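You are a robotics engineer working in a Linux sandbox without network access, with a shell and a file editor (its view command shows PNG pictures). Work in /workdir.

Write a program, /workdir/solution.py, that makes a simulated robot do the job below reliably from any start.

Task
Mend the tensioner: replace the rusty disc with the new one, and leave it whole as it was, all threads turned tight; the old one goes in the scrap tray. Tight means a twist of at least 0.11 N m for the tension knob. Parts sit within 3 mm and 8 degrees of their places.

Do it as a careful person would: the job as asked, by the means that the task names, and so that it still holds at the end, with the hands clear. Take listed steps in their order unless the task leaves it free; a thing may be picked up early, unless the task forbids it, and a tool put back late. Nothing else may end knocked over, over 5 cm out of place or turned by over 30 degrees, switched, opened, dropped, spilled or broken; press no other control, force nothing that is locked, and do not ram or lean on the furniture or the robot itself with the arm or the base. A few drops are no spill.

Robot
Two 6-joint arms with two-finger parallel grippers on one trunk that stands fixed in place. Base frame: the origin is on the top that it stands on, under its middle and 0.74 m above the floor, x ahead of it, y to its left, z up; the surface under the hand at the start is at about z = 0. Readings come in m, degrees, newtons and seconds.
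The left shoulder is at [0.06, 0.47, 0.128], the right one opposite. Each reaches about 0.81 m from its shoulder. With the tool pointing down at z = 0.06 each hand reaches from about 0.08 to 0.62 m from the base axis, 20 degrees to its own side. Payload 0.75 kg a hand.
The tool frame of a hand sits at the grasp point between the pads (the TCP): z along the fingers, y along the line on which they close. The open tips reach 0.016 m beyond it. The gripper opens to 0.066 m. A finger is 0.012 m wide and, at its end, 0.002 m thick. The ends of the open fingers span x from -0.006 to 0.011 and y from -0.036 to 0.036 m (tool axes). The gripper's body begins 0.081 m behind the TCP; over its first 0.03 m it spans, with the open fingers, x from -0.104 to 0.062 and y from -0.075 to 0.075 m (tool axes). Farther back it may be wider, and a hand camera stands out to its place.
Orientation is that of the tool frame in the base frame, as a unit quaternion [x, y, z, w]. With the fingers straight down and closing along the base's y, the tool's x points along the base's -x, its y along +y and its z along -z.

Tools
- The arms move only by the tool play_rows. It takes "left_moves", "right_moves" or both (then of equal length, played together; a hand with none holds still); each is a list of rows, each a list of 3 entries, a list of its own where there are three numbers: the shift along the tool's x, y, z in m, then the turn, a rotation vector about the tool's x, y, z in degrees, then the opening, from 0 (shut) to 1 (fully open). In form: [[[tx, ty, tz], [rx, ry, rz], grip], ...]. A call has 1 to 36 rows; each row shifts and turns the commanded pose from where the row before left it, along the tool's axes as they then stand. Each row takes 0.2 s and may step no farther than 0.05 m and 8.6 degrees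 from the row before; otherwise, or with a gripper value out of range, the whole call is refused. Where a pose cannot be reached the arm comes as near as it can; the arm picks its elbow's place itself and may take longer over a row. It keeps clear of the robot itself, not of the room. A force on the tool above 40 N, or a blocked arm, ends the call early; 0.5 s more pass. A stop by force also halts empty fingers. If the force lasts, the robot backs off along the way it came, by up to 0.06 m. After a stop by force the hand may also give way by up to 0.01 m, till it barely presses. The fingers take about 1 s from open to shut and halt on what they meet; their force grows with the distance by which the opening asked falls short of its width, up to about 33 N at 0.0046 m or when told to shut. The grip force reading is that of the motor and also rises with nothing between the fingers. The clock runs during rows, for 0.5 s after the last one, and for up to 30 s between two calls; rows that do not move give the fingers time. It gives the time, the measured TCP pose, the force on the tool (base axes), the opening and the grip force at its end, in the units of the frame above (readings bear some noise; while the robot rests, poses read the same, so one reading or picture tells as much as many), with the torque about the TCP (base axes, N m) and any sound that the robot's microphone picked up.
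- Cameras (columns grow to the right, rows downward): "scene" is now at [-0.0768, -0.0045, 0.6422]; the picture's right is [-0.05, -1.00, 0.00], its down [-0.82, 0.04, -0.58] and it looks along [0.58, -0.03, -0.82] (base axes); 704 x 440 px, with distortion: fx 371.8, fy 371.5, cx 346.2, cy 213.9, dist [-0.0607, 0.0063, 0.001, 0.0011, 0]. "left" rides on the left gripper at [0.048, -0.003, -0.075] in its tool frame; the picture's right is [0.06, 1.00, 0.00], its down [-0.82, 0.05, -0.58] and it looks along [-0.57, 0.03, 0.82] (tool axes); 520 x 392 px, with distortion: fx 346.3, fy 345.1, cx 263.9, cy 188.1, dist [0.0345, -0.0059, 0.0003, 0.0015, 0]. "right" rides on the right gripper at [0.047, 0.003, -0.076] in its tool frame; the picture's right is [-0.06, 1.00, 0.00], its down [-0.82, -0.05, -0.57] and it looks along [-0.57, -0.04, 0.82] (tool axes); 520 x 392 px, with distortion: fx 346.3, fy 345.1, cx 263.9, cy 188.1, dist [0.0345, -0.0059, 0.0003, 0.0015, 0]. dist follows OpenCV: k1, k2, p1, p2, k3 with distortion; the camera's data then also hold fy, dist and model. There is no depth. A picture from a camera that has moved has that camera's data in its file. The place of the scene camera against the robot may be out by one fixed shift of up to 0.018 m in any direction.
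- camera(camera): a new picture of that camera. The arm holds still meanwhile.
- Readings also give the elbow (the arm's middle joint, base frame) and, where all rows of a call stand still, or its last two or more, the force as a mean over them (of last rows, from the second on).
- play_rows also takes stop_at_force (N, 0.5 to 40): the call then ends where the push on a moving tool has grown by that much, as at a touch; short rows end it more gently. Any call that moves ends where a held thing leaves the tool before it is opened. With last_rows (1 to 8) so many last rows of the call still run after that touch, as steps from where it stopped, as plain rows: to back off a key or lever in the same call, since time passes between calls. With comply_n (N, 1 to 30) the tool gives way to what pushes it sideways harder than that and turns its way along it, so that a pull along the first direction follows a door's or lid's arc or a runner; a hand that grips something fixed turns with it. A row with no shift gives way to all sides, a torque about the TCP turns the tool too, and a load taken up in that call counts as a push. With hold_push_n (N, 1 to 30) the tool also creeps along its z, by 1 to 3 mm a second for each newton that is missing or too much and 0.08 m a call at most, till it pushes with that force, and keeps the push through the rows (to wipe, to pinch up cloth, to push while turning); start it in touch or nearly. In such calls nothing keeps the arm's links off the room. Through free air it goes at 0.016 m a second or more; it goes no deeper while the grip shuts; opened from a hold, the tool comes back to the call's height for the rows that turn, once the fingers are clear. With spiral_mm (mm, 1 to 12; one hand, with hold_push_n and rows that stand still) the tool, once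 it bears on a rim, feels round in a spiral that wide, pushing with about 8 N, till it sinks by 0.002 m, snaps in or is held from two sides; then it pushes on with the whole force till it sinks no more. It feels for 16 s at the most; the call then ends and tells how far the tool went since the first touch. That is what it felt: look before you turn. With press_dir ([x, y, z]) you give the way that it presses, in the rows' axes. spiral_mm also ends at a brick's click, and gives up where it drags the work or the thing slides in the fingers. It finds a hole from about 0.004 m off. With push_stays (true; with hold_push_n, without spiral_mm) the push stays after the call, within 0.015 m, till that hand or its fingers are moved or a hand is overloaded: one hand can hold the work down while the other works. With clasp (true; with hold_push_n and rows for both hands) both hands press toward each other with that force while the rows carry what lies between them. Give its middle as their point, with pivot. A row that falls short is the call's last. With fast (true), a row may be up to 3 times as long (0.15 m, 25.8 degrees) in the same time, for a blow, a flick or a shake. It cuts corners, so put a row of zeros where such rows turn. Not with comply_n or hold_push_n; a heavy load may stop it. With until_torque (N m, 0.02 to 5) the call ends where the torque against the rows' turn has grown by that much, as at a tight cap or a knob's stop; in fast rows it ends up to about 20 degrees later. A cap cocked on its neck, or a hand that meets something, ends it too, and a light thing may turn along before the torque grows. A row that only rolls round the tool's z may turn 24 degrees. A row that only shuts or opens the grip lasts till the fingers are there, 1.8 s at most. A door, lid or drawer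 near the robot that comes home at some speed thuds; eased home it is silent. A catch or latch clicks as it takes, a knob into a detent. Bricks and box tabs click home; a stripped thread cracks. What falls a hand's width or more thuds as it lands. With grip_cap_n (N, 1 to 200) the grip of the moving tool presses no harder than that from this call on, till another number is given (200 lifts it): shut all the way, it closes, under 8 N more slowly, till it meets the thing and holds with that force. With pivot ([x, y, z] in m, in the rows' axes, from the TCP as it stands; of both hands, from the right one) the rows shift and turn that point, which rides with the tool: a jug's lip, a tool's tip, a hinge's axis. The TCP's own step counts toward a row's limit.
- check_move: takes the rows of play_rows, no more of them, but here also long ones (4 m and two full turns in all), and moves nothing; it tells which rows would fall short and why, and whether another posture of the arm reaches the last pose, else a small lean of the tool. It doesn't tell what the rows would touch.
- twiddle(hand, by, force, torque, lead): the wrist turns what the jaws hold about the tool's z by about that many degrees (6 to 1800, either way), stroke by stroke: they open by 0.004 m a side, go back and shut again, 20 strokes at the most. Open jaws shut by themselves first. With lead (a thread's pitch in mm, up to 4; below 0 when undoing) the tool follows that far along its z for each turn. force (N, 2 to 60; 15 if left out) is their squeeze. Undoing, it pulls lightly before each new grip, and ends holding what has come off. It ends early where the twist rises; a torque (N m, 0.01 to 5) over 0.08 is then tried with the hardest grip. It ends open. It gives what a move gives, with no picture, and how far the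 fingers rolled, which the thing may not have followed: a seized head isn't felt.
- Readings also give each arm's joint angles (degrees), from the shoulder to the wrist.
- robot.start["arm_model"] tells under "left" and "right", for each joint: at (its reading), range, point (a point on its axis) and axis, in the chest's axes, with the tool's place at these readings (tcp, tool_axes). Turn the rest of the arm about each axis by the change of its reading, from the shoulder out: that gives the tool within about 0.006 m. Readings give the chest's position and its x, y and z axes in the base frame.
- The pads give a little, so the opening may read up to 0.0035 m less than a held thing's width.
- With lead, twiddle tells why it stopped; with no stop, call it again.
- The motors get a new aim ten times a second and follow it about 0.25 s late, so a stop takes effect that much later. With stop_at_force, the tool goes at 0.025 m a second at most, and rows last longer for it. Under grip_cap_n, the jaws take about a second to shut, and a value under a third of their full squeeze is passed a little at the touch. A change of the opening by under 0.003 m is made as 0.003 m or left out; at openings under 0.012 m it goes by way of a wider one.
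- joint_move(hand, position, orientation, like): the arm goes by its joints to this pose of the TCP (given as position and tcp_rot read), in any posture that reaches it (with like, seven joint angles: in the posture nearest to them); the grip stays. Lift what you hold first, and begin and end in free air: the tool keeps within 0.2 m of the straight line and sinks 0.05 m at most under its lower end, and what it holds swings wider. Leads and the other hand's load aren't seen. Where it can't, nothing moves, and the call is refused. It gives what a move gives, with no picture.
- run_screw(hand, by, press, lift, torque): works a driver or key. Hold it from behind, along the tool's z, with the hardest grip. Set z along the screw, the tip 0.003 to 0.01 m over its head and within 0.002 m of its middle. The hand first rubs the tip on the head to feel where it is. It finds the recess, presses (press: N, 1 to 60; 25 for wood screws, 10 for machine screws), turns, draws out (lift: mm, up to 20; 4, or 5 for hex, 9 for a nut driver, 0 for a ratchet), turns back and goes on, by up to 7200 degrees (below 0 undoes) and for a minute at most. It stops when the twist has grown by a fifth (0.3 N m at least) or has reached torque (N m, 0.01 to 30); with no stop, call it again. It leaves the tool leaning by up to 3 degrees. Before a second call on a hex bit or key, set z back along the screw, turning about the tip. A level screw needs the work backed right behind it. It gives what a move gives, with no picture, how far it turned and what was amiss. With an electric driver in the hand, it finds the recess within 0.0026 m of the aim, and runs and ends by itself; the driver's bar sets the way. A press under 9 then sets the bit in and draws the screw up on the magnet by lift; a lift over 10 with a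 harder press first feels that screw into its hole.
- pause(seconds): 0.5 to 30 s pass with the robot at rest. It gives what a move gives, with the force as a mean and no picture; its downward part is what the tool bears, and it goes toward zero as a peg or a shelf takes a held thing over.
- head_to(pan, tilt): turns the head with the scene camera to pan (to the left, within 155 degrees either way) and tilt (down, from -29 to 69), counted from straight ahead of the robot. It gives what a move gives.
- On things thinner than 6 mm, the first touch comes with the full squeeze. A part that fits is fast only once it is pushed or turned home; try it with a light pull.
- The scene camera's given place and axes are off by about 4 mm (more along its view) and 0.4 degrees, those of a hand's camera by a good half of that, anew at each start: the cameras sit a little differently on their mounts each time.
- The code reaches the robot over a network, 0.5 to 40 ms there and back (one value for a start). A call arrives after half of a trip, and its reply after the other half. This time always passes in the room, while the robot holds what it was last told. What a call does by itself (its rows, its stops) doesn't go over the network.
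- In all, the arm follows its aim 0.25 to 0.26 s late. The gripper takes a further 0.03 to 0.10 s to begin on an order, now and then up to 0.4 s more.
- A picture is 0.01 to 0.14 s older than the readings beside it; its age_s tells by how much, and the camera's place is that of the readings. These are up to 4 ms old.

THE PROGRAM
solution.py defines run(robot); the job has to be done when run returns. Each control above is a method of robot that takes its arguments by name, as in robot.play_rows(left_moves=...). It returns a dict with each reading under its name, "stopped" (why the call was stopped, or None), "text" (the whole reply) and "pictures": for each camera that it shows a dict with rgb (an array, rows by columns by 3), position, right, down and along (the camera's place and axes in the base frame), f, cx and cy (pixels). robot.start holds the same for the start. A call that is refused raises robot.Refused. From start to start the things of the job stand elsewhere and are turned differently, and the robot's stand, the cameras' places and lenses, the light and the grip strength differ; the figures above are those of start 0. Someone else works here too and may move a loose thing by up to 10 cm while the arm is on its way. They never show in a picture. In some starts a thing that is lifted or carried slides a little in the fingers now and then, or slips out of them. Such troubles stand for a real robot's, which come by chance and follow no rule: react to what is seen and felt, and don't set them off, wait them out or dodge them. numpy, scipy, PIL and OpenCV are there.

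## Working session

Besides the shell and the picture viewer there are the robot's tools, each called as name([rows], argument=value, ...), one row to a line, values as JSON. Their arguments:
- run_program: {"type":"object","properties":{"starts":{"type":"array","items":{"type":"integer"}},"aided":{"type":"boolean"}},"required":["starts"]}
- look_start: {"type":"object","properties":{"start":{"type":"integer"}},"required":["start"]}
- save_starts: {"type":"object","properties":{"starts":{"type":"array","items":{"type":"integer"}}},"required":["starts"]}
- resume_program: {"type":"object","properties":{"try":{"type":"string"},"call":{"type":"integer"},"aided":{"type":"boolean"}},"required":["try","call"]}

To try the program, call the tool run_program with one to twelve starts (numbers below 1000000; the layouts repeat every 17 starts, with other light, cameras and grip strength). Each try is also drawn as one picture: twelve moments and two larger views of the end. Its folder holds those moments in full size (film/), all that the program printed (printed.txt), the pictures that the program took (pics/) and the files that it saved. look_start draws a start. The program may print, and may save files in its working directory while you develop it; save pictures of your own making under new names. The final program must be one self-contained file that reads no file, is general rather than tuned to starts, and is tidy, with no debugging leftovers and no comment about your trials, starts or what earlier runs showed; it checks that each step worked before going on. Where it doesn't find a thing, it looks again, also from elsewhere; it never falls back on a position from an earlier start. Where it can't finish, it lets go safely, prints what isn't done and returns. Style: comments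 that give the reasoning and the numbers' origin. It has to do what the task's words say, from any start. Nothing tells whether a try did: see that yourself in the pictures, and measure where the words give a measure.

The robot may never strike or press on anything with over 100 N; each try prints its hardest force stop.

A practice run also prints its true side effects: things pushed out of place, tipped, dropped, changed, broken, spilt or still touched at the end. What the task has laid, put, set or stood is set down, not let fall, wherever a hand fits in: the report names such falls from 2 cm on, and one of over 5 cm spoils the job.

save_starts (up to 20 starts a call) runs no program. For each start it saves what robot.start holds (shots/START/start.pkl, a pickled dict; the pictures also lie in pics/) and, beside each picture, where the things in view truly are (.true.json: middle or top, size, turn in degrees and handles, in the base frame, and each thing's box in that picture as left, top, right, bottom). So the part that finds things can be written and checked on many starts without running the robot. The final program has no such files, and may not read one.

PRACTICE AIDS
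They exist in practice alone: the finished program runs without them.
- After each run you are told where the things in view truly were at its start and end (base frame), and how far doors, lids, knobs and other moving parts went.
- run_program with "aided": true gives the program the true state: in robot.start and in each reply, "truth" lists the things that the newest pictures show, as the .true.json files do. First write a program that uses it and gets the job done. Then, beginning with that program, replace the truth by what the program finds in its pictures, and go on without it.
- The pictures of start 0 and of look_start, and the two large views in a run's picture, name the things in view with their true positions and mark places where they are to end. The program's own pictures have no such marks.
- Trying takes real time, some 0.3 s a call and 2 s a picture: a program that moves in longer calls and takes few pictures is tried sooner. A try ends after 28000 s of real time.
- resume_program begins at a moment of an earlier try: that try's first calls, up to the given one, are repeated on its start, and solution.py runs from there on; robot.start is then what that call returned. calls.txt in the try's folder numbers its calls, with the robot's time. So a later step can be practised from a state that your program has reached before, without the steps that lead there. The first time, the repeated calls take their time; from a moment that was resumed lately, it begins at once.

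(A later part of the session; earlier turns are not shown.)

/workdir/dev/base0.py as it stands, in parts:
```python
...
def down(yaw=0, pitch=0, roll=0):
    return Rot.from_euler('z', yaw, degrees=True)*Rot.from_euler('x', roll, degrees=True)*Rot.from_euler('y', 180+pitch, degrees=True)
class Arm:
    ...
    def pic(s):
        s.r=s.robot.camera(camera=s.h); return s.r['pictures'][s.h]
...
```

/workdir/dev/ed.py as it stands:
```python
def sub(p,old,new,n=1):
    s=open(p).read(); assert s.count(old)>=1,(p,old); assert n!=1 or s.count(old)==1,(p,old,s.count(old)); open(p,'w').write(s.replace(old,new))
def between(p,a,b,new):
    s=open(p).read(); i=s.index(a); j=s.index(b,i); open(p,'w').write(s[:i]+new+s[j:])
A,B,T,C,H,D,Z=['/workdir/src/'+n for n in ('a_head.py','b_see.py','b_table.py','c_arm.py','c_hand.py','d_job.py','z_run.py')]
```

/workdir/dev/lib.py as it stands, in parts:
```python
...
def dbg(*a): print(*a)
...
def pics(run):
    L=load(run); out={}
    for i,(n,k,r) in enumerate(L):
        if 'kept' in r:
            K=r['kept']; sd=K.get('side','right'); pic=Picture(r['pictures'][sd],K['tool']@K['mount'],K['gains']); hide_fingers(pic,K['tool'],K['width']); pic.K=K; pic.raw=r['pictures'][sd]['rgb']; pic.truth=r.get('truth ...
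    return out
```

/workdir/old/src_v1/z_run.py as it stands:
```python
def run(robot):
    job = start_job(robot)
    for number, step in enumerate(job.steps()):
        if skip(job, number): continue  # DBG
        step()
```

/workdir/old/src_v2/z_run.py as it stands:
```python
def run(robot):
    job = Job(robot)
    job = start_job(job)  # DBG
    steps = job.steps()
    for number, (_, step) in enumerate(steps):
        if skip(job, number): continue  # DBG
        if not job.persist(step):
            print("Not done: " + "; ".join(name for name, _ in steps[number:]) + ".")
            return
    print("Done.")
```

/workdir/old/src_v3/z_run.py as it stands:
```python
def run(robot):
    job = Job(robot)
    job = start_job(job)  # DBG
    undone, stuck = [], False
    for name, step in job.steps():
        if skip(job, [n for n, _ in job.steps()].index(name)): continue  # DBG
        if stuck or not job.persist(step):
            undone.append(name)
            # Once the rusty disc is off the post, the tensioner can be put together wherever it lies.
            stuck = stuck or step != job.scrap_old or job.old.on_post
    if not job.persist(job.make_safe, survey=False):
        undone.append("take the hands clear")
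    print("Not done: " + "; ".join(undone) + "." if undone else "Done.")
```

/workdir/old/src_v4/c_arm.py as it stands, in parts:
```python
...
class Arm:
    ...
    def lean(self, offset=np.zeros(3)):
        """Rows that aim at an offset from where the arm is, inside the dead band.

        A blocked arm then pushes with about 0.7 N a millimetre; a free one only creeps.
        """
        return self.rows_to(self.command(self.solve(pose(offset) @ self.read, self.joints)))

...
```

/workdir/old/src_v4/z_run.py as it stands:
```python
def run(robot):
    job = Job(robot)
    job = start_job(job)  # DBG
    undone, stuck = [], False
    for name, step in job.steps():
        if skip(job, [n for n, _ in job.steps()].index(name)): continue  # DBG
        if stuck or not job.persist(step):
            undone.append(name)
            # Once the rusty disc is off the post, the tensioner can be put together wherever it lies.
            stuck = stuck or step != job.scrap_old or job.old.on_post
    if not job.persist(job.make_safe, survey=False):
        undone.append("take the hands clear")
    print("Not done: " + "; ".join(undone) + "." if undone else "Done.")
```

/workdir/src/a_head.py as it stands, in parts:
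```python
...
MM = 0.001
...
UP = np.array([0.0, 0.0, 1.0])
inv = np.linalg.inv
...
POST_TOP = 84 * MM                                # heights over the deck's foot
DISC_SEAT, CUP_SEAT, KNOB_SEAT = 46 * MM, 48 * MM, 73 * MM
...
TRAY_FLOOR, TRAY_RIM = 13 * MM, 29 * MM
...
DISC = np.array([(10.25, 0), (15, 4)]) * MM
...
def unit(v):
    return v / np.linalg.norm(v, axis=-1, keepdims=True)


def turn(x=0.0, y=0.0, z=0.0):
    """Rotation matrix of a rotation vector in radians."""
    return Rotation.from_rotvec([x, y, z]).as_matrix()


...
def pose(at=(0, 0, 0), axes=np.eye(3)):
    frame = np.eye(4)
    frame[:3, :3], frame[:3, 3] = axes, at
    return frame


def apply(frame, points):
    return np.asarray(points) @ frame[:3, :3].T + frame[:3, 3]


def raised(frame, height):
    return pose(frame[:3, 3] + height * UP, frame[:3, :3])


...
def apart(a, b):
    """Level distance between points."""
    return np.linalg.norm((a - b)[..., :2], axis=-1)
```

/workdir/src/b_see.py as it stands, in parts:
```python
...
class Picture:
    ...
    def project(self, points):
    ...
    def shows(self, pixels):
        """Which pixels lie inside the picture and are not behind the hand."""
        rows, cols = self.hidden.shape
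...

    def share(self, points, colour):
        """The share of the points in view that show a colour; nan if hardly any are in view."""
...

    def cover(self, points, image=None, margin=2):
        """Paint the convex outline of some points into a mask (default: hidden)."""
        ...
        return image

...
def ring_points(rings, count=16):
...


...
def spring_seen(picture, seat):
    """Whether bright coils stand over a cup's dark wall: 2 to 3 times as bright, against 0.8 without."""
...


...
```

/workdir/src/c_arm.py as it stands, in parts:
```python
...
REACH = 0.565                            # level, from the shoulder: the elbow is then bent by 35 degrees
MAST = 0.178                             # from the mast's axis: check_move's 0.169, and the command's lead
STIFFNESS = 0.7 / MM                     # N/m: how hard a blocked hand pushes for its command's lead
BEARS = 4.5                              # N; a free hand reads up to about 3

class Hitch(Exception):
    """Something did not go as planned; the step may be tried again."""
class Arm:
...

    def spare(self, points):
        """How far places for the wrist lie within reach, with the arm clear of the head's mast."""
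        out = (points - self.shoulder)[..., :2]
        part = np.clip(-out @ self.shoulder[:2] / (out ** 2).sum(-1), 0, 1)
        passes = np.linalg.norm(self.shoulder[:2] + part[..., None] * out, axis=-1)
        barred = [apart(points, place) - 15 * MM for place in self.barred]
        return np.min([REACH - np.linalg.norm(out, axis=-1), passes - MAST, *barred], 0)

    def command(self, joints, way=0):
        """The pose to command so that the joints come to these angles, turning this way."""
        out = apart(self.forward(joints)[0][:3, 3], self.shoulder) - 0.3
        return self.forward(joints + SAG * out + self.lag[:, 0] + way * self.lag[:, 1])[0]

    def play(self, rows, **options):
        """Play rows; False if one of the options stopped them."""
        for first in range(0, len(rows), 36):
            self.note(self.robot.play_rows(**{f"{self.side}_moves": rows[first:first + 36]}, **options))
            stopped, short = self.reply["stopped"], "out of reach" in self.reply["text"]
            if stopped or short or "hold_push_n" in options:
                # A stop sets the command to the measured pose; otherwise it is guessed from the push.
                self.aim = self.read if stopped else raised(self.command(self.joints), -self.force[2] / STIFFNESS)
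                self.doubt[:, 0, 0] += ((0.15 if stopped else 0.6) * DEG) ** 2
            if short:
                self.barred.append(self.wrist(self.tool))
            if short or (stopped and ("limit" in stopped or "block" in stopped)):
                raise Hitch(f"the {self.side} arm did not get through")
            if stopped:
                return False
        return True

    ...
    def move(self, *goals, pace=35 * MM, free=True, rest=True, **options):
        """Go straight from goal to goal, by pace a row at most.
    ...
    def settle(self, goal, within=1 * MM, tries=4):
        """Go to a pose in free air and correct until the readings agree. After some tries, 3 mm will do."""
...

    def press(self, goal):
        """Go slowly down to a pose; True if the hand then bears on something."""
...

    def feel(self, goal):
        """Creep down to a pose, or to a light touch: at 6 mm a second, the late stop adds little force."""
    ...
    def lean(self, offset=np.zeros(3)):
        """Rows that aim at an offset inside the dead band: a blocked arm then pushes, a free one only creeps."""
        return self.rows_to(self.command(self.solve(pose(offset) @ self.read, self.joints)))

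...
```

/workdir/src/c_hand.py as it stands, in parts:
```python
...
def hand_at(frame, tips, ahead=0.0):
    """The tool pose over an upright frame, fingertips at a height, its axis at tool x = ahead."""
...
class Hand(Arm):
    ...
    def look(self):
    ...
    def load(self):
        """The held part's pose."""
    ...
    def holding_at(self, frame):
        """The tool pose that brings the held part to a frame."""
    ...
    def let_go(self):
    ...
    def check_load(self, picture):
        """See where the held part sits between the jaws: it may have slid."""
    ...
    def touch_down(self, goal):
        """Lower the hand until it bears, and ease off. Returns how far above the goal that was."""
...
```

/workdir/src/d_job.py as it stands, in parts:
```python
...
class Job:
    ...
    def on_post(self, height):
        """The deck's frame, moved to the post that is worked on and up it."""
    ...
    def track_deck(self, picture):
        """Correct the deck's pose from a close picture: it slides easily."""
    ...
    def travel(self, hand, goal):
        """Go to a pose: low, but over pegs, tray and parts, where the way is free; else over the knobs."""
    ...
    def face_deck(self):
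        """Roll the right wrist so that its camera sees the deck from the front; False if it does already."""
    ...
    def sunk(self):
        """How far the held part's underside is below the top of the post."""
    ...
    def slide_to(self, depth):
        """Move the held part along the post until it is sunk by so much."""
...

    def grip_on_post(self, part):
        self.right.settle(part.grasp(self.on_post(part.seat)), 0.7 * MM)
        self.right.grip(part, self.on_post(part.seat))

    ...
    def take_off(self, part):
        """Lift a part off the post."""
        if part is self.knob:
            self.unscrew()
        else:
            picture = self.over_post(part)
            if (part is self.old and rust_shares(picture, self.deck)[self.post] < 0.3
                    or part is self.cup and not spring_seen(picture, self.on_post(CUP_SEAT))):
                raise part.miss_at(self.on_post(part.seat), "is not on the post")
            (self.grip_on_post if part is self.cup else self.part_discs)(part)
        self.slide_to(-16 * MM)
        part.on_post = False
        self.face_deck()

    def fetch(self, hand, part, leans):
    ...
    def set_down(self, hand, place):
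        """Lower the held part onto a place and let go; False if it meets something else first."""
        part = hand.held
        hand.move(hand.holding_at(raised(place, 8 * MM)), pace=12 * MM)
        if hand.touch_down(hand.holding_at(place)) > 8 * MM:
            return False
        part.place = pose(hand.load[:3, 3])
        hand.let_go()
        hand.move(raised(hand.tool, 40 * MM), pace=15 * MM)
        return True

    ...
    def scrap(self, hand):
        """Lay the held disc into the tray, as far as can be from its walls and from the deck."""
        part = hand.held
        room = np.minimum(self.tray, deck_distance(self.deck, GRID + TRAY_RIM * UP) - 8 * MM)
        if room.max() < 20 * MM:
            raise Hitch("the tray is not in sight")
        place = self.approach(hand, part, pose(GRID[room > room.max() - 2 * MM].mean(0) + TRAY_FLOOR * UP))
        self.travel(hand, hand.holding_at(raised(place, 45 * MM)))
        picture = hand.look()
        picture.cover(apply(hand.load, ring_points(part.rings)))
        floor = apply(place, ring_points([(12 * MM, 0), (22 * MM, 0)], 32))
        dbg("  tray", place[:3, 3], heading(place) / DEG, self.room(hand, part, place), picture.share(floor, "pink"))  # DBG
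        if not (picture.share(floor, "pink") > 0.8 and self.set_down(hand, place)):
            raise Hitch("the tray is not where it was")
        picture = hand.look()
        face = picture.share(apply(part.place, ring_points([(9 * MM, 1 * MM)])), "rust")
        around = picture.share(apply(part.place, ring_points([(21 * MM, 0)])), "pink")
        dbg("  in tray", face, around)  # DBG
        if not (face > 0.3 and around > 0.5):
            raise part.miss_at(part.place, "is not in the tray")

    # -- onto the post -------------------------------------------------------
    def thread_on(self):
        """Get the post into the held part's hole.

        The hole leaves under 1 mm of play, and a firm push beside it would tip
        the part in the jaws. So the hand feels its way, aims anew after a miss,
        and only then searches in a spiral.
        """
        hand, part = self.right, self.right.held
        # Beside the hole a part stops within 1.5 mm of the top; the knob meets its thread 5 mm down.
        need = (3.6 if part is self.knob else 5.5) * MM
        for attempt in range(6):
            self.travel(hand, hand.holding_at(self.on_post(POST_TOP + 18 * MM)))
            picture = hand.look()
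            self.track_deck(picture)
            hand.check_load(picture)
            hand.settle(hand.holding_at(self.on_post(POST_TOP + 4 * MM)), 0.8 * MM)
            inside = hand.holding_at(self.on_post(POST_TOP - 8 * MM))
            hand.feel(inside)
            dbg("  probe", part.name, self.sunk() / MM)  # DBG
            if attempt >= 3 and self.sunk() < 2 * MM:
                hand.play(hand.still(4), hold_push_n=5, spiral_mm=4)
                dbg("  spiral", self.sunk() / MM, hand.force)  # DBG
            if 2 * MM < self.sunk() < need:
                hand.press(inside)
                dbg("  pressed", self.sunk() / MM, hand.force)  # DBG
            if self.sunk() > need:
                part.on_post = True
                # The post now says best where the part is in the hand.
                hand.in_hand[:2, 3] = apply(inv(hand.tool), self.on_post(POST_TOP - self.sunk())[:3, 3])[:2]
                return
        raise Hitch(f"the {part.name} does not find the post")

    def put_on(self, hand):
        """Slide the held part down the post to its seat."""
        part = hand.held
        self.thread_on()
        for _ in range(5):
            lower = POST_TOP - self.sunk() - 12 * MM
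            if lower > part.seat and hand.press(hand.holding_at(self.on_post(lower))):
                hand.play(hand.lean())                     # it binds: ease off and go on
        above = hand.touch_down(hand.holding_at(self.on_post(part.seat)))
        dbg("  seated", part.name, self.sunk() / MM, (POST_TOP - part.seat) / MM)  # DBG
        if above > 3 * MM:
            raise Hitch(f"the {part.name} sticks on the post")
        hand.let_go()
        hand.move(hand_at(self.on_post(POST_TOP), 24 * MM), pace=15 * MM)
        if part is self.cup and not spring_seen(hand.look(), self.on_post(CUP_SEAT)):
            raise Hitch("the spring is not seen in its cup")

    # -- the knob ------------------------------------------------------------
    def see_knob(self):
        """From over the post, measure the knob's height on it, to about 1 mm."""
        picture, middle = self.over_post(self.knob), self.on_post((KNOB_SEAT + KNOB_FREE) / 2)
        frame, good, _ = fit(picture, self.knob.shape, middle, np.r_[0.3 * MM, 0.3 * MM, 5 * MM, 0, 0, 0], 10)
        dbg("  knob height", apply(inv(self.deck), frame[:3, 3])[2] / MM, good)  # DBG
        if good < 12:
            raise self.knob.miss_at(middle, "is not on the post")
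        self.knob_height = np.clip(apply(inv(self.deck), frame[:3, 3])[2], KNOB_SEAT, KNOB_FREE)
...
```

```bash
cd /workdir && cat > /tmp/e4.py <<'EOF'
from ed import *
between(C,'    def spare(self','    def command(self','''    def spare(self, points):
        """How far places for the wrist lie within reach, with the arm's line clear of the head's mast."""
        out = (points - self.shoulder)[..., :2]
        passes = np.abs(unit(out) @ [-self.shoulder[1], self.shoulder[0]])
        barred = [apart(points, place) - 15 * MM for place in self.barred]
        return np.min([REACH - np.linalg.norm(out, axis=-1), passes - MAST, *barred], 0)

''')
sub(C,'''            if stopped or short or "hold_push_n" in options:
                # A stop sets the command to the measured pose; otherwise it is guessed from the push.
                self.aim = self.read if stopped else raised(self.command(self.joints), -self.force[2] / STIFFNESS)
''','''            if stopped or short:
                # A stop sets the command to the measured pose; otherwise it is only guessed.
                self.aim = self.read if stopped else self.command(self.joints)
''')
sub(C,'''STIFFNESS = 0.7 / MM                     # N/m: how hard a blocked hand pushes for its command's lead
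''','')
sub(C,'''        """Rows that aim at an offset inside the dead band: a blocked arm then pushes, a free one only creeps."""
''','''        """Rows that aim at an offset from where the arm is, inside the dead band.

        A blocked arm then pushes with about 0.7 N a millimetre; a free one only creeps.
        """
''')
between(D,'    def thread_on(self):','    # -- the knob ---','''    def thread_on(self):
        """Get the post into the held part's hole.

        The hole's play, under 1 mm, is about as much as the hand strays. A firm
        push beside it, as in the robot's own spiral, can tip a part in the jaws.
        So the hand only touches lightly, and aims anew after each miss.
        """
        hand, part = self.right, self.right.held
        # Beside the hole a part stops within 2 mm of the top; the knob meets its thread 5 mm down.
        need = (3.6 if part is self.knob else 5.5) * MM
        for miss in range(12):
            self.travel(hand, hand.holding_at(self.on_post(POST_TOP + 18 * MM)))
            picture = hand.look()
            self.track_deck(picture)
            hand.check_load(picture)
            # The aims spread like a sunflower's seeds, to 1 mm, in case the camera is out by that much.
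            top = self.on_post(POST_TOP) @ pose(turn(z=2.4 * miss)[0] * 0.3 * MM * np.sqrt(miss))
            hand.settle(hand.holding_at(top @ pose(4 * MM * UP)), 0.8 * MM)
            inside = hand.holding_at(top @ pose(-8 * MM * UP))
            hand.feel(inside)
            dbg("  probe", part.name, self.sunk() / MM)  # DBG
            if 2 * MM < self.sunk() < need:
                hand.press(inside)
                dbg("  pressed", self.sunk() / MM, hand.force)  # DBG
            if self.sunk() > need:
                part.on_post = True
                # The post now says best where the part is in the hand.
                hand.in_hand[:2, 3] = apply(inv(hand.tool), self.on_post(POST_TOP - self.sunk())[:3, 3])[:2]
                return
        raise Hitch(f"the {part.name} does not find the post")

    def put_on(self, hand):
        """Slide the held part down the post to its seat."""
        part = hand.held
        self.thread_on()
        for _ in range(5):
            lower = POST_TOP - self.sunk() - 12 * MM
            if lower > part.seat and hand.press(hand.holding_at(self.on_post(lower))):
                hand.play(hand.lean())                     # it binds: ease off and go on
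        above = hand.touch_down(hand.holding_at(self.on_post(part.seat)))
        dbg("  seated", part.name, self.sunk() / MM, (POST_TOP - part.seat) / MM)  # DBG
        if above > 3 * MM:
            self.lift_clear(part)                          # it may be askew or beside the post: start afresh
            raise Hitch(f"the {part.name} does not go down to its seat")
        hand.let_go()
        hand.move(hand_at(self.on_post(POST_TOP), 24 * MM), pace=15 * MM)
        if part is self.cup and not spring_seen(hand.look(), self.on_post(CUP_SEAT)):
            raise Hitch("the spring is not seen in its cup")

''')
sub(D,'''        self.slide_to(-16 * MM)
        part.on_post = False
        self.face_deck()
''','''        self.lift_clear(part)
        self.face_deck()
''')
sub(D,'''    def grip_on_post(self, part):''','''    def lift_clear(self, part):
        self.slide_to(-16 * MM)
        part.on_post = False

    def grip_on_post(self, part):''')
sub(D,'''        if hand.touch_down(hand.holding_at(place)) > 8 * MM:
''','''        if hand.force[2] > 2 * BEARS or hand.touch_down(hand.holding_at(place)) > 8 * MM:
''')
sub(D,'''        floor = apply(place, ring_points([(12 * MM, 0), (22 * MM, 0)], 32))
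''','''        # Seen at a slant, a wall hides the mat behind it; so the way down is checked at the rim's height too.
        floor = apply(place, ring_points([(12 * MM, 0), (22 * MM, 0), (18 * MM, TRAY_RIM - TRAY_FLOOR)], 32))
''')
sub(D,'picture.share(floor, "pink") > 0.8 and','picture.share(floor, "pink") > 0.92 and')
EOF
PYTHONPATH=dev python /tmp/e4.py; cat > /tmp/t7.py <<'EOF'
import sys; sys.path.insert(0,'/workdir/dev')
from lib import *
import re,os
for d in sorted(glob.glob('/workdir/runs/018_start*')+glob.glob('/workdir/runs/02[01]_start*')):
    L=open(d+'/dbg.txt').read().split('\n'); P=None
    for i,l in enumerate(L):
        if '  tray ' in l:
            P=P or pics(os.path.basename(d)); pic=P[int(l.split()[0])]; K=pic.K
            at=[float(x) for x in re.findall(r'\[([^\]]*)\]',l)[0].split(',')]; place=pose(at)
            pic.cover(apply(K['tool']@K['in_hand'],ring_points(DISC)))
            f=lambda rings: round(float(pic.share(apply(place,ring_points(np.array(rings)*MM,32)),'pink')),2)
            print(os.path.basename(d),'SHIFT' if any('SHIFT tray' in q for q in L[i-3:i]) else '',f([(12,0),(22,0)]),f([(18,16)]),f([(12,0),(22,0),(18,16)]),f([(26,0)]),f([(22,16)]), int(pic.shows(pic.project(apply(place,ring_points([(.018,.016)],32)))).sum()))
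EOF
python /tmp/t7.py
```

```text
018_start200  1.0 1.0 1.0 1.0 1.0 17
018_start204  1.0 1.0 1.0 1.0 1.0 18
018_start205  1.0 1.0 1.0 1.0 1.0 19
018_start206  1.0 1.0 1.0 1.0 1.0 19
018_start207  1.0 1.0 1.0 1.0 1.0 18
018_start208  1.0 1.0 1.0 1.0 1.0 17
018_start209  1.0 1.0 1.0 1.0 1.0 19
018_start210  1.0 1.0 1.0 1.0 1.0 19
018_start211  1.0 1.0 1.0 1.0 1.0 18
018_start213  1.0 1.0 1.0 1.0 1.0 19
018_start219  1.0 1.0 1.0 1.0 1.0 19
020_start400  1.0 1.0 1.0 1.0 1.0 19
020_start404  1.0 1.0 1.0 1.0 1.0 16
020_start405  1.0 1.0 1.0 1.0 1.0 16
020_start407  1.0 1.0 1.0 1.0 1.0 19
020_start408  1.0 1.0 1.0 1.0 1.0 18
020_start409  1.0 1.0 1.0 1.0 1.0 19
020_start410  1.0 1.0 1.0 1.0 1.0 20
020_start411  1.0 1.0 1.0 1.0 1.0 19
020_start413  1.0 0.94 0.98 1.0 1.0 17
020_start414  1.0 1.0 1.0 1.0 1.0 18
020_start415  1.0 1.0 1.0 1.0 1.0 18
020_start416  1.0 1.0 1.0 1.0 1.0 18
021_start500 SHIFT 1.0 1.0 1.0 1.0 1.0 19
021_start501 SHIFT 0.81 0.67 0.76 0.62 0.63 18
021_start502 SHIFT 0.26 0.28 0.26 0.25 0.35 18
021_start502  1.0 1.0 1.0 1.0 1.0 19
021_start503 SHIFT 0.84 0.72 0.8 0.62 0.63 18
021_start503  1.0 1.0 1.0 1.0 1.0 19
021_start504 SHIFT 0.6 0.58 0.59 0.55 0.58 19
021_start504  1.0 1.0 1.0 1.0 1.0 18
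021_start505 SHIFT 0.26 0.28 0.26 0.33 0.33 18
021_start505  1.0 1.0 1.0 1.0 1.0 20
021_start508 SHIFT 0.85 0.79 0.83 0.64 0.68 19
021_start508  1.0 1.0 1.0 1.0 1.0 19
021_start509 SHIFT 1.0 1.0 1.0 1.0 1.0 18
```

```bash
cd /workdir && sed -n '/rusty disc slipped/,/not in sight/p' runs/021_start501/dbg.txt | grep -v "move\|skew" | cut -c1-200 | head -12; cat > /tmp/t4.py <<'EOF'
import sys; sys.path.insert(0,'/workdir/dev')
from lib import *
L=load('021_start501')
ims=[r['pictures']['scene']['rgb'] for n,k,r in L if n=='camera' and k['camera']=='scene']
a=cv2.resize(ims[3][220:360,140:340],None,fx=4,fy=4,interpolation=cv2.INTER_CUBIC)
b=cv2.resize(ims[5][180:320,140:340],None,fx=4,fy=4,interpolation=cv2.INTER_CUBIC)
cv2.imwrite('/tmp/v.png',np.hstack([a,b])[...,::-1])
EOF
python /tmp/t4.py
```

```text
153 HITCH the rusty disc slipped
163   survey [0.3197, -0.0416, 0.0184] [ 4.2  -0.9   0.35] new [0.282, -0.294, 0.019]
165       spot [0.33 0.17 0.01] 0.73785275
167   seen rusty disc 8.9854 [-3.11  3.82 -0.01] 8 0.17
173 HITCH the rusty disc is not in sight or not in reach
```

View /tmp/v.png

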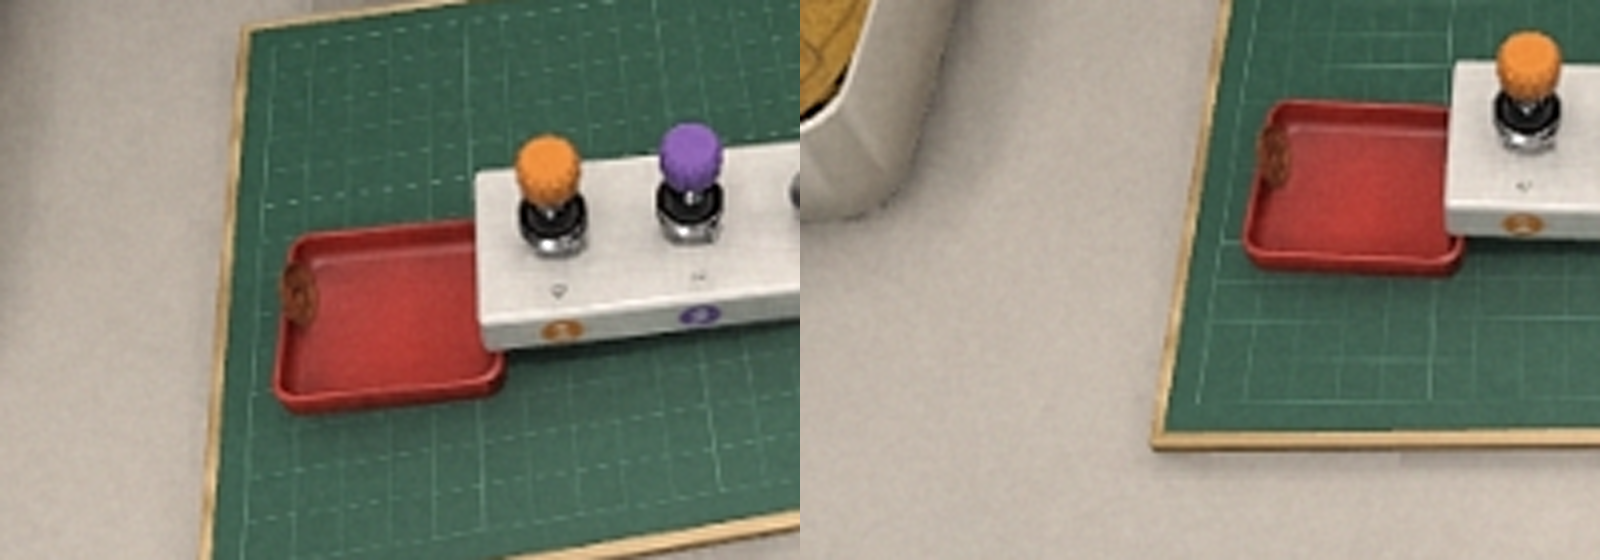

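```bash
cd /workdir && cat > /tmp/e5.py <<'EOF'
from ed import *
sub(D,'[(12 * MM, 0), (22 * MM, 0), (18 * MM, TRAY_RIM - TRAY_FLOOR)]','[(26 * MM, 0), (22 * MM, TRAY_RIM - TRAY_FLOOR)]')
sub(D,'picture.share(floor, "pink") > 0.92 and','picture.share(floor, "pink") > 0.85 and')
EOF
PYTHONPATH=dev python /tmp/e5.py; sed -n '/HITCH the knob is not where/,$p' runs/021_start502/dbg.txt | grep -v "skew\|!!" | sed -n '12,95p' | cut -c1-150
```

```text
325   fetch knob right [0.1936, -0.1792, 0.0092] -0.2739 0.0 0.0104
326        move r 5 [4.52 1.38 1.55] F [-0.4 -0.8  0.4] 
327   seen knob 9.5229 [ 0.57 -0.14  0.3 ] 34 0.71
328        move r 7 [1.78 0.23 0.14] F [-0.2  0.2  0.6] 
329   seen knob 9.9242 [ 0.99 -0.3   0.4 ] 32 0.67
330        move r 5 [1.27 1.53 0.45] F [ 0.  -0.8  0.1] 
331   seen knob 10.3759 [-0.25  0.01  0.45] 27 0.56
332        move r 4 [1.32 0.04 0.2 ] F [0.8 2.1 1.5] 
333        move r 4 [ 0.22 -0.46  0.4 ] F [ 0.7  0.  -0.1] 
335   grip knob 494.2 [ 1.42 -0.36  0.5 ] w 0.0261 F [ 0.6  0.9 -0.6]
336        move r 8 [1.2 1.8 1.7] F [-0.2 -0.9 -0.8] *
337   in hand [-1.42  0.   18.35] [-0.97 -0.04 18.24] 20 0.56
338        move r 15 [-3.15  4.22  4.31] F [-1.9 -1.4 -1.8] 
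339   deck [0.16 0.08 0.06] [-0.    0.   -0.74] 37 0.35 [nan 1.  0.9]
339   in hand [-0.97 -0.04 18.24] [-1.2  -0.04 18.58] 18 0.5
340        move r 5 [-3.12  0.11  1.51] F [ 1.5  1.4 -0.1] 
341        move r 4 [-2.62  0.41  2.01] F [ 0.6  0.4 -0.1] 
342        move r 4 [-0.52  0.01  1.71] F [1.7 2.8 0.6] 
343        move r 4 [-1.32  0.41  0.91] F [1.6 3.2 0.3] 
344        move r 15 [ 0.28  0.61 -4.19] F [ 1.2  0.9 -0.7] *
344   probe knob 3.8119
346        move r 4 [ 4.48 -4.85 -0.02] F [ -4.4 -11.1   3.3] 
348        move r 4 [-0.82 -6.55  0.58] F [ 0.3 -1.6  1.1] 
349        move r 4 [ 0.38 -5.05  2.08] F [-0.6 -1.6 -0.8] 
350        move r 4 [ 0.98 -4.05  2.98] F [ 0.2 -1.  -0.8] 
351        move r 4 [ 1.48 -1.95  3.38] F [ 0.  -0.9 -1.1] 
352        move r 4 [ 1.98 -1.95  2.68] F [-0.2 -0.6 -1.7] 
353        move r 4 [-0.22 -1.25  1.98] F [ 0.1  0.2 -0.1] 
354   grip knob 523.0 [-1.72 -0.25  2.28] w 0.0255 F [ 2.2 -1.5  0.5]
356   torque stop -83.9078 [-0.06 -0.01 -0.03]
358     twist -83.0473 [-0.35  0.3  -0.03] [-4.1 -8.3  7. ] 0.0249
359     twist -80.299 [-0.39  0.34 -0.1 ] [-3.4 -7.   6.9] 0.0249
360     twist -78.3648 [-0.29  0.1  -0.06] [-3.  -7.7  8.9] 0.0249
361   torque stop 72.4256 [-0.12  0.1   0.02]
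363     twist 73.021 [-0.32  0.29  0.11] [-4.8 -7.6 10.5] 0.0249
364     twist 75.4538 [-0.34  0.18  0.08] [-2.3 -7.9  3.3] 0.0249
365     twist 78.2716 [-0.28  0.13  0.07] [-3.6 -9.6  3.3] 0.0249
366     twist 80.4216 [-0.3   0.12  0.08] [-3.9 -8.8  3.9] 0.0249
367     twist 83.1519 [-0.29  0.17  0.1 ] [-3.4 -7.9  3.4] 0.0249
368     twist 85.6793 [-0.44  0.29  0.16] [-3.6 -9.9  9.3] 0.0249
369     twist 88.0221 [-0.27  0.05  0.04] [-4.  -8.3  3.4] 0.0249
370     twist 90.3604 [-0.37  0.08  0.12] [ -4.5 -11.2   5.2] 0.0249
371     twist 92.6753 [-0.45  0.15  0.12] [ -5.3 -10.5   5.5] 0.0249
372     twist 95.1805 [-0.53  0.33  0.16] [ -7.3 -11.5   9.6] 0.0249
373     twist 97.7744 [-0.45  0.29  0.12] [ -6.6 -11.9   9.5] 0.0249
374     twist 100.1188 [-0.5   0.3   0.11] [ -6.8 -11.9   9.2] 0.0249
375     twist 102.9652 [-0.55  0.34  0.15] [ -6.2 -15.    8.6] 0.0249
376     twist 105.5012 [-0.47  0.3   0.15] [ -6.1 -11.1  10. ] 0.0249
377     twist 108.0354 [-0.35  0.25  0.14] [ -5.8 -12.7   5.3] 0.0249
378     twist 110.7226 [-0.34  0.24  0.1 ] [ -6.3 -12.4   7.7] 0.0249
379   stroke 552.7 78.0667 [ -7.1 -10.6   1.9] [-0.15  0.31  0.05] 0.0249
382   deck [ 7.91  8.77 -0.02] [0.   0.   1.29] 14 0.12 [nan 1.  0.4]
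382 HITCH the tensioner is not where it was
383        move r 6 [-0.3  -2.4   1.28] F [-0.2  0.5  0.4] *
384        move r 13 [-6.8   0.9   3.17] F [-1.5 -0.4 -1. ] 
387        move r 16 [ 6.78 -5.08  0.42] F [0.8 2.  0.6] 
389        move r 5 [ 4.96 -2.49 -1.74] F [-1.5 -3.4 -1.6] 
391        move r 5 [-0.61 -2.05  0.04] F [ 0.5  0.8 -0.6] 
392   survey [0.2719, -0.0898, 0.009] [0.   0.   2.32] new [0.1825, -0.2761, 0.0202]
393        move r 5 [0.47 0.11 2.44] F [ 0.9  0.1 -0.5] 
394   deck [ 0.3   1.01 -0.01] [ 0.   -0.   -0.49] 62 0.39 [nan  1.  1.]
394   knob height 78.2155 32
395        move r 6 [-0.62 -0.97  1.54] F [ 1.3  1.8 -0.1] 
397        move r 4 [-0.62  0.33 -1.26] F [ 0.5 -1.7 -0.5] 
398        move r 4 [ 0.78 -0.67  0.64] F [-0.2 -0.4 -1.2] 
399        move r 4 [-0.32  0.53 -0.86] F [-0.7 -0.1 -0.8] 
400   grip knob 580.5 [-0.92 -0.17 -0.76] w 0.0261 F [-0.6  0.1  0. ]
402   stroke 585.2 77.2821 [1.3 0.  0. ] [0.   0.13 0.02] 0.0255
405   deck [ 0.22 -0.53 -0.04] [ 0.   -0.    0.23] 48 0.38 [nan  1.  1.]
407        move r 4 [-1.1  -0.6  -0.43] F [ 1.3  0.1 -0.7] 
408        move r 4 [ 0.1  -0.7   0.07] F [ 1.   1.  -1.1] 
409   grip knob 594.8 [-0.4  -0.7   0.07] w 0.0261 F [1.7 0.6 0.2]
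411   stroke 600.3 76.3488 [0.9 3.6 0.9] [-0.03  0.04  0.  ] 0.0252
414   deck [ 0.24  0.39 -0.02] [ 0.   -0.    0.08] 39 0.33 [nan  1.  1.]
416        move r 4 [ 0.14 -0.01 -0.08] F [-1.2 -0.7 -0.7] 
417   grip knob 608.5 [-0.26 -0.41 -0.08] w 0.0264 F [0.1 1.  0.7]
419   stroke 613.4 75.4155 [ 1.9  3.8 -0.4] [0.03 0.08 0.02] 0.0252
422   deck [ 0.2  -0.53  0.01] [ 0.   -0.   -0.25] 36 0.31 [nan  1.  1.]
424        move r 4 [-0.16  0.56  0.1 ] F [ 0.2 -0.4 -0.8] 
425   grip knob 621.4 [ 0.14 -0.44 -0.  ] w 0.0261 F [ 0.8  1.1 -1.7]
427   stroke 626.8 74.4821 [0.1 2.  0. ] [ 0.01 -0.05 -0.01] 0.0252
430   deck [ 0.26  0.43 -0.02] [ 0.   -0.    0.41] 39 0.35 [nan  1.  1.]
432        move r 4 [ 0.01 -0.2   0.15] F [0.3 0.1 0.3] 
433   grip knob 635.1 [0.81 0.2  0.05] w 0.0261 F [0.7 0.1 0.1]
```

```bash
cd /workdir && cat build.sh && wc -l src/* && cat src/a_head.py src/c_arm.py
```

```text
#!/bin/bash
# build.sh [experiment.py | dev [extra.py ...] | final]
cd /workdir
case "$1" in
 final) python dev/final.py;;
 dev) shift; cat src/[a-z]_*.py dev/tail.py "$@" > solution.py;;
 *) cat src/[a-y]_*.py "$1" dev/tail.py > solution.py;;
esac
python -c "import ast;ast.parse(open('/workdir/solution.py').read())"
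  102 src/a_head.py
  314 src/b_see.py
   92 src/b_table.py
  201 src/c_arm.py
  119 src/c_hand.py
  692 src/d_job.py
   13 src/z_run.py
 1533 total
"""Mend the yarn tensioner: swap its rusty disc for the new one."""
import itertools

import cv2
import numpy as np
from scipy.spatial.transform import Rotation

MM = 0.001
DEG = np.pi / 180
UP = np.array([0.0, 0.0, 1.0])
inv = np.linalg.inv

# ---------------------------------------------------------------------------
# Sizes of the kit, measured in calibrated pictures. A part's frame has its
# origin in the middle of its underside; the deck's y runs along the posts.
# ---------------------------------------------------------------------------
MAT_TOP = 9 * MM
DECK_HALF = np.array([40, 125, 15]) * MM
DECK_EDGE = 4 * MM                                # radius of its rounded edges
POST_Y = np.array([90, 30, -30, -90]) * MM
KNOB_COLOURS = ("orange", "purple", "teal", "brown")   # in the order of POST_Y
POST_TOP = 84 * MM                                # heights over the deck's foot
DISC_SEAT, CUP_SEAT, KNOB_SEAT = 46 * MM, 48 * MM, 73 * MM
KNOB_FREE = 79 * MM                               # the knob at the end of its thread
PITCH = 1 * MM
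STAND_TOP = 19 * MM                               # where the spare disc lies
TRAY_FLOOR, TRAY_RIM = 13 * MM, 29 * MM

# Round parts as rings of (radius, height).
KNOB = np.array([(12.45, 0), (13.25, 12.8), (10.5, 16.7)]) * MM
DISC = np.array([(10.25, 0), (15, 4)]) * MM
# The cup's wall mirrors the mat, so it is known by its rim and the spring in it.
CUP = np.array([(9.7, 11), (6.8, 24.2)]) * MM

# The fingertips: how far beyond the TCP, and their middle along the tool's x.
TIP, PAD = 15.35 * MM, 3.3 * MM

# Colours after white balance: ranges of hue (degrees), saturation and value.
COLOURS = {
    "mat": ((115, 170), (0.17, 1), (0.07, 9)),
    "white": ((0, 360), (0, 0.2), (0.27, 9)),
    "orange": ((15, 40), (0.55, 1), (0.2, 9)),
    "purple": ((250, 300), (0.25, 1), (0.15, 9)),
    "teal": ((168, 205), (0.3, 1), (0.13, 9)),
    "brown": ((8, 40), (0.35, 1), (0.13, 9)),
    "rust": ((5, 32), (0.45, 1), (0.1, 9)),
    "red": ((345, 372), (0.45, 1), (0.12, 9)),
    "pink": ((335, 372), (0.12, 1), (0.12, 9)),       # the red tray where it shines
}


def unit(v):
    return v / np.linalg.norm(v, axis=-1, keepdims=True)


def turn(x=0.0, y=0.0, z=0.0):
    """Rotation matrix of a rotation vector in radians."""
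    return Rotation.from_rotvec([x, y, z]).as_matrix()


def rotvec(matrix):
    return Rotation.from_matrix(matrix[:3, :3]).as_rotvec()


def pose(at=(0, 0, 0), axes=np.eye(3)):
    frame = np.eye(4)
    frame[:3, :3], frame[:3, 3] = axes, at
    return frame


def apply(frame, points):
    return np.asarray(points) @ frame[:3, :3].T + frame[:3, 3]


def raised(frame, height):
    return pose(frame[:3, 3] + height * UP, frame[:3, :3])


def heading(frame):
    """Turn of a frame about the vertical, read from its y axis."""
    return np.arctan2(-frame[0, 1], frame[1, 1])


def upright(frame):
    return pose(frame[:3, 3], turn(z=heading(frame)))


def tilt(frame):
    return np.arccos(np.clip(frame[2, 2], -1, 1))


def between(start, end, part):
    """The pose a part of the way from one pose to another."""
    spin = rotvec(inv(start) @ end)
    return pose(start[:3, 3] + part * (end - start)[:3, 3], start[:3, :3] @ turn(*(part * spin)))


def apart(a, b):
    """Level distance between points."""
    return np.linalg.norm((a - b)[..., :2], axis=-1)


# ---------------------------------------------------------------------------
# Moving: the joints are soft and have friction, so each trails its command by
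# an angle that depends on the way it turns. That lag is learnt on the way and
# added to the commands.
# ---------------------------------------------------------------------------
FULL_OPENING = 66 * MM
DOWNWARD = np.diag([-1.0, 1.0, -1.0])    # tool axes in an upright thing's frame
DRIVEN = [0, 1, 3, 4, 5, 6]              # the six real joints among the seven listed
# Per joint, from commanded against read angles: half the width of its dead
# band, and how its middle shifts per metre that the hand is farther out than 0.3 m.
DEAD_BAND = np.array([0.18, 1.05, 0.38, 0.17, 0.22, 0.25]) * DEG
SAG = np.array([0, -3.5, 0.9, 0, 0, 0]) * DEG
REACH = 0.565                            # level, from the shoulder: the elbow is then bent by 35 degrees
MAST = 0.178                             # from the mast's axis: check_move's 0.169, and the command's lead
BEARS = 4.5                              # N; a free hand reads up to about 3


class Hitch(Exception):
    """Something did not go as planned; the step may be tried again."""


class Arm:
    def __init__(self, robot, side):
        self.robot, self.side = robot, side
        model, chest = robot.start["arm_model"][side], np.array(robot.start["chest position"])
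        self.zero = np.radians(model["at"])[DRIVEN]
        self.points = np.array(model["point"])[DRIVEN] + chest
        self.axes = unit(np.array(model["axis"])[DRIVEN])
        self.home = pose(model["tcp"] + chest, Rotation.from_matrix(np.transpose(model["tool_axes"])).as_matrix())
        self.shoulder = self.points[1]
        # The true hand is turned about its TCP and shifted against the readings.
        self.skew, self.shift = np.eye(3), np.zeros(3)
        # Per joint: the middle and half width of its dead band, and their covariance.
        self.lag = np.c_[np.zeros(6), DEAD_BAND]
        self.doubt = np.tile(np.diag([0.25 * DEG, 0.07 * DEG]) ** 2, (6, 1, 1))
        self.barred = []                  # the wrist's places where it fell short
        self.note(robot.start)
        self.aim, self.opening = self.read, 1.0

    def note(self, reply):
        def value(name):
            return reply[f"{self.side}_{name}"]
        self.reply = reply
        self.read = pose(value("position"), Rotation.from_quat(value("tcp_rot")).as_matrix())
        self.joints = self.solve(self.read, np.radians(value("joint angles"))[DRIVEN])
        self.width = value("grip_width")
        self.force, self.torque = np.array(value("contact_force")), np.array(value("ft_torque"))

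    @property
    def tool(self):
        """Where the hand truly is."""
        return pose(self.read[:3, 3] + self.shift, self.skew @ self.read[:3, :3])

    def as_read(self, frame):
        return pose(frame[:3, 3] - self.shift, self.skew.T @ frame[:3, :3])

    def forward(self, joints):
        """The tool's pose and the Jacobian at some joint angles."""
        frame, lines = np.eye(4), []
        for point, axis, angle in zip(self.points, self.axes, joints - self.zero):
            lines.append((apply(frame, point), frame[:3, :3] @ axis))
            axes = cv2.Rodrigues(axis * angle)[0]
            frame = frame @ pose(point - axes @ point, axes)
        frame = frame @ self.home
        origins, axes = np.moveaxis(lines, 1, 0)
        return frame, np.c_[np.cross(axes, frame[:3, 3] - origins), axes].T

    def solve(self, frame, joints):
        for _ in range(25):
            now, jacobian = self.forward(joints)
            miss = np.r_[frame[:3, 3] - now[:3, 3], rotvec(frame[:3, :3] @ now[:3, :3].T)]
            if np.abs(miss).max() < 1e-5:
                break
            step = np.linalg.solve(jacobian.T @ jacobian + 1e-6 * np.eye(6), jacobian.T @ miss)
            joints = joints + np.clip(step, -0.3, 0.3)
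        return joints

    def wrist(self, tool):
        return apply(tool @ inv(self.home), self.points[4])

    def stretch(self, goal):
        """From shoulder to wrist: 0.606 m with the arm straight, 0.57 with the elbow at 40 degrees."""
        return np.linalg.norm(self.wrist(goal) - self.shoulder)

    def eased(self, goal):
        """A pose on the way, leaning outward as far as it takes to keep the elbow bent."""
        axis = unit(np.cross(goal[:3, 3] - self.shoulder, UP))
        for angle in np.arange(20) * DEG:
            leaning = pose(goal[:3, 3], turn(*(angle * axis)) @ goal[:3, :3])
            if self.stretch(leaning) < 0.572:
                break
        return leaning

    def spare(self, points):
        """How far places for the wrist lie within reach, with the arm's line clear of the head's mast."""
        out = (points - self.shoulder)[..., :2]
        passes = np.abs(unit(out) @ [-self.shoulder[1], self.shoulder[0]])
        barred = [apart(points, place) - 15 * MM for place in self.barred]
        return np.min([REACH - np.linalg.norm(out, axis=-1), passes - MAST, *barred], 0)

    def command(self, joints, way=0):
        """The pose to command so that the joints come to these angles, turning this way."""
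        out = apart(self.forward(joints)[0][:3, 3], self.shoulder) - 0.3
        return self.forward(joints + SAG * out + self.lag[:, 0] + way * self.lag[:, 1])[0]

    def play(self, rows, **options):
        """Play rows; False if one of the options stopped them."""
        for first in range(0, len(rows), 36):
            self.note(self.robot.play_rows(**{f"{self.side}_moves": rows[first:first + 36]}, **options))
            stopped, short = self.reply["stopped"], "out of reach" in self.reply["text"]
            if stopped or short:
                # A stop sets the command to the measured pose; otherwise it is only guessed.
                self.aim = self.read if stopped else self.command(self.joints)
                self.doubt[:, 0, 0] += ((0.15 if stopped else 0.6) * DEG) ** 2
            if short:
                self.barred.append(self.wrist(self.tool))
            if short or (stopped and ("limit" in stopped or "block" in stopped)):
                raise Hitch(f"the {self.side} arm did not get through")
            if stopped:
                return False
        return True

    def rows_to(self, goal):
        """Rows that take the command to a pose."""
        shift, spin = apply(inv(self.aim), goal[:3, 3]), rotvec(inv(self.aim) @ goal)
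        count = int(max(np.linalg.norm(shift) / 0.049, np.linalg.norm(spin) / (8.5 * DEG))) + 1
        self.aim = goal
        return [[(turn(*(-spin * k / count)) @ shift / count).tolist(), (spin / count / DEG).tolist(), self.opening]
                for k in range(count)]

    def move(self, *goals, pace=35 * MM, free=True, rest=True, **options):
        """Go straight from goal to goal, by pace a row at most.

        free: nothing is touched, so what is missing at the end is lag to learn.
        rest: end in the middle of the dead band, where the joints do not creep.
        """
        if max(map(self.stretch, goals)) > 0.59:
            raise Hitch(f"a place is too far for the {self.side} arm")
        rows, joints, here = [], self.joints, self.read
        for goal in map(self.as_read, goals):
            shift, spin = (goal - here)[:3, 3], rotvec(inv(here) @ goal)
            count = int(1.5 * max(np.linalg.norm(shift) / pace, np.linalg.norm(spin) / (7.5 * DEG))) + 2
            for part in np.linspace(0, 1, count + 1)[1:]:
                ahead = self.solve(between(here, goal, part * part * (3 - 2 * part)), joints)   # eased
                way = np.clip((ahead - joints) / (0.02 * DEG), -1, 1)
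                joints = ahead
                rows += self.rows_to(self.command(joints, way))
            here = goal
        rows += self.still() + (self.rows_to(self.command(joints)) if rest else [])
        travel = np.linalg.norm((here - self.read)[:3, 3])
        self.doubt += np.diag([0.02 * DEG + travel * 0.8 * DEG, 0.005 * DEG + travel * 0.3 * DEG]) ** 2
        if self.play(rows, **options) and free:
            for k in np.flatnonzero(np.abs(way) > 0.9):        # a Kalman step for each joint that ran
                seen = np.array([1, way[k]])
                gain = self.doubt[k] @ seen / (seen @ self.doubt[k] @ seen + (0.14 * DEG) ** 2)
                self.lag[k] += gain * np.clip(joints[k] - self.joints[k], -1 * DEG, 1 * DEG)
                self.doubt[k] -= np.outer(gain, seen @ self.doubt[k])
        dbg("       move", self.side[0], len(rows), self.miss(goals[-1]) / MM, "F", self.force, "" if free else "*")  # DBG

    def miss(self, goal):
        return (goal - self.tool)[:3, 3]

    def settle(self, goal, within=1 * MM, tries=4):
        """Go to a pose in free air and correct until the readings agree. After some tries, 3 mm will do."""
        for tolerance in [within] * tries + [3 * MM] * 4:
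            if np.linalg.norm(self.miss(goal)) < tolerance:
                return
            self.move(goal, pace=15 * MM)
        raise Hitch(f"the {self.side} hand does not come to its place")

    def press(self, goal):
        """Go slowly down to a pose; True if the hand then bears on something."""
        self.move(goal, pace=4 * MM, free=False, rest=False)
        return self.force[2] > BEARS

    def feel(self, goal):
        """Creep down to a pose, or to a light touch: at 6 mm a second, the late stop adds little force."""
        self.move(goal, pace=1.3 * MM, free=False, rest=False, stop_at_force=4)

    def lean(self, offset=np.zeros(3)):
        """Rows that aim at an offset from where the arm is, inside the dead band.

        A blocked arm then pushes with about 0.7 N a millimetre; a free one only creeps.
        """
        return self.rows_to(self.command(self.solve(pose(offset) @ self.read, self.joints)))

    def still(self, count=1):
        return [[[0, 0, 0], [0, 0, 0], self.opening]] * count

    def rolling(self, angle, pace=23.5 * DEG):
        """Rows that turn about the tool's own axis; positive is clockwise seen from above."""
        count = int(abs(angle) / pace) + 1
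        self.aim = self.aim @ pose(axes=turn(z=angle))
        return [[[0, 0, 0], [0, 0, angle / count / DEG], self.opening]] * count

    def opening_to(self, width):
        """A row that lasts until the fingers are there."""
        self.opening = min(width / FULL_OPENING, 1.0)
        return self.still()
```

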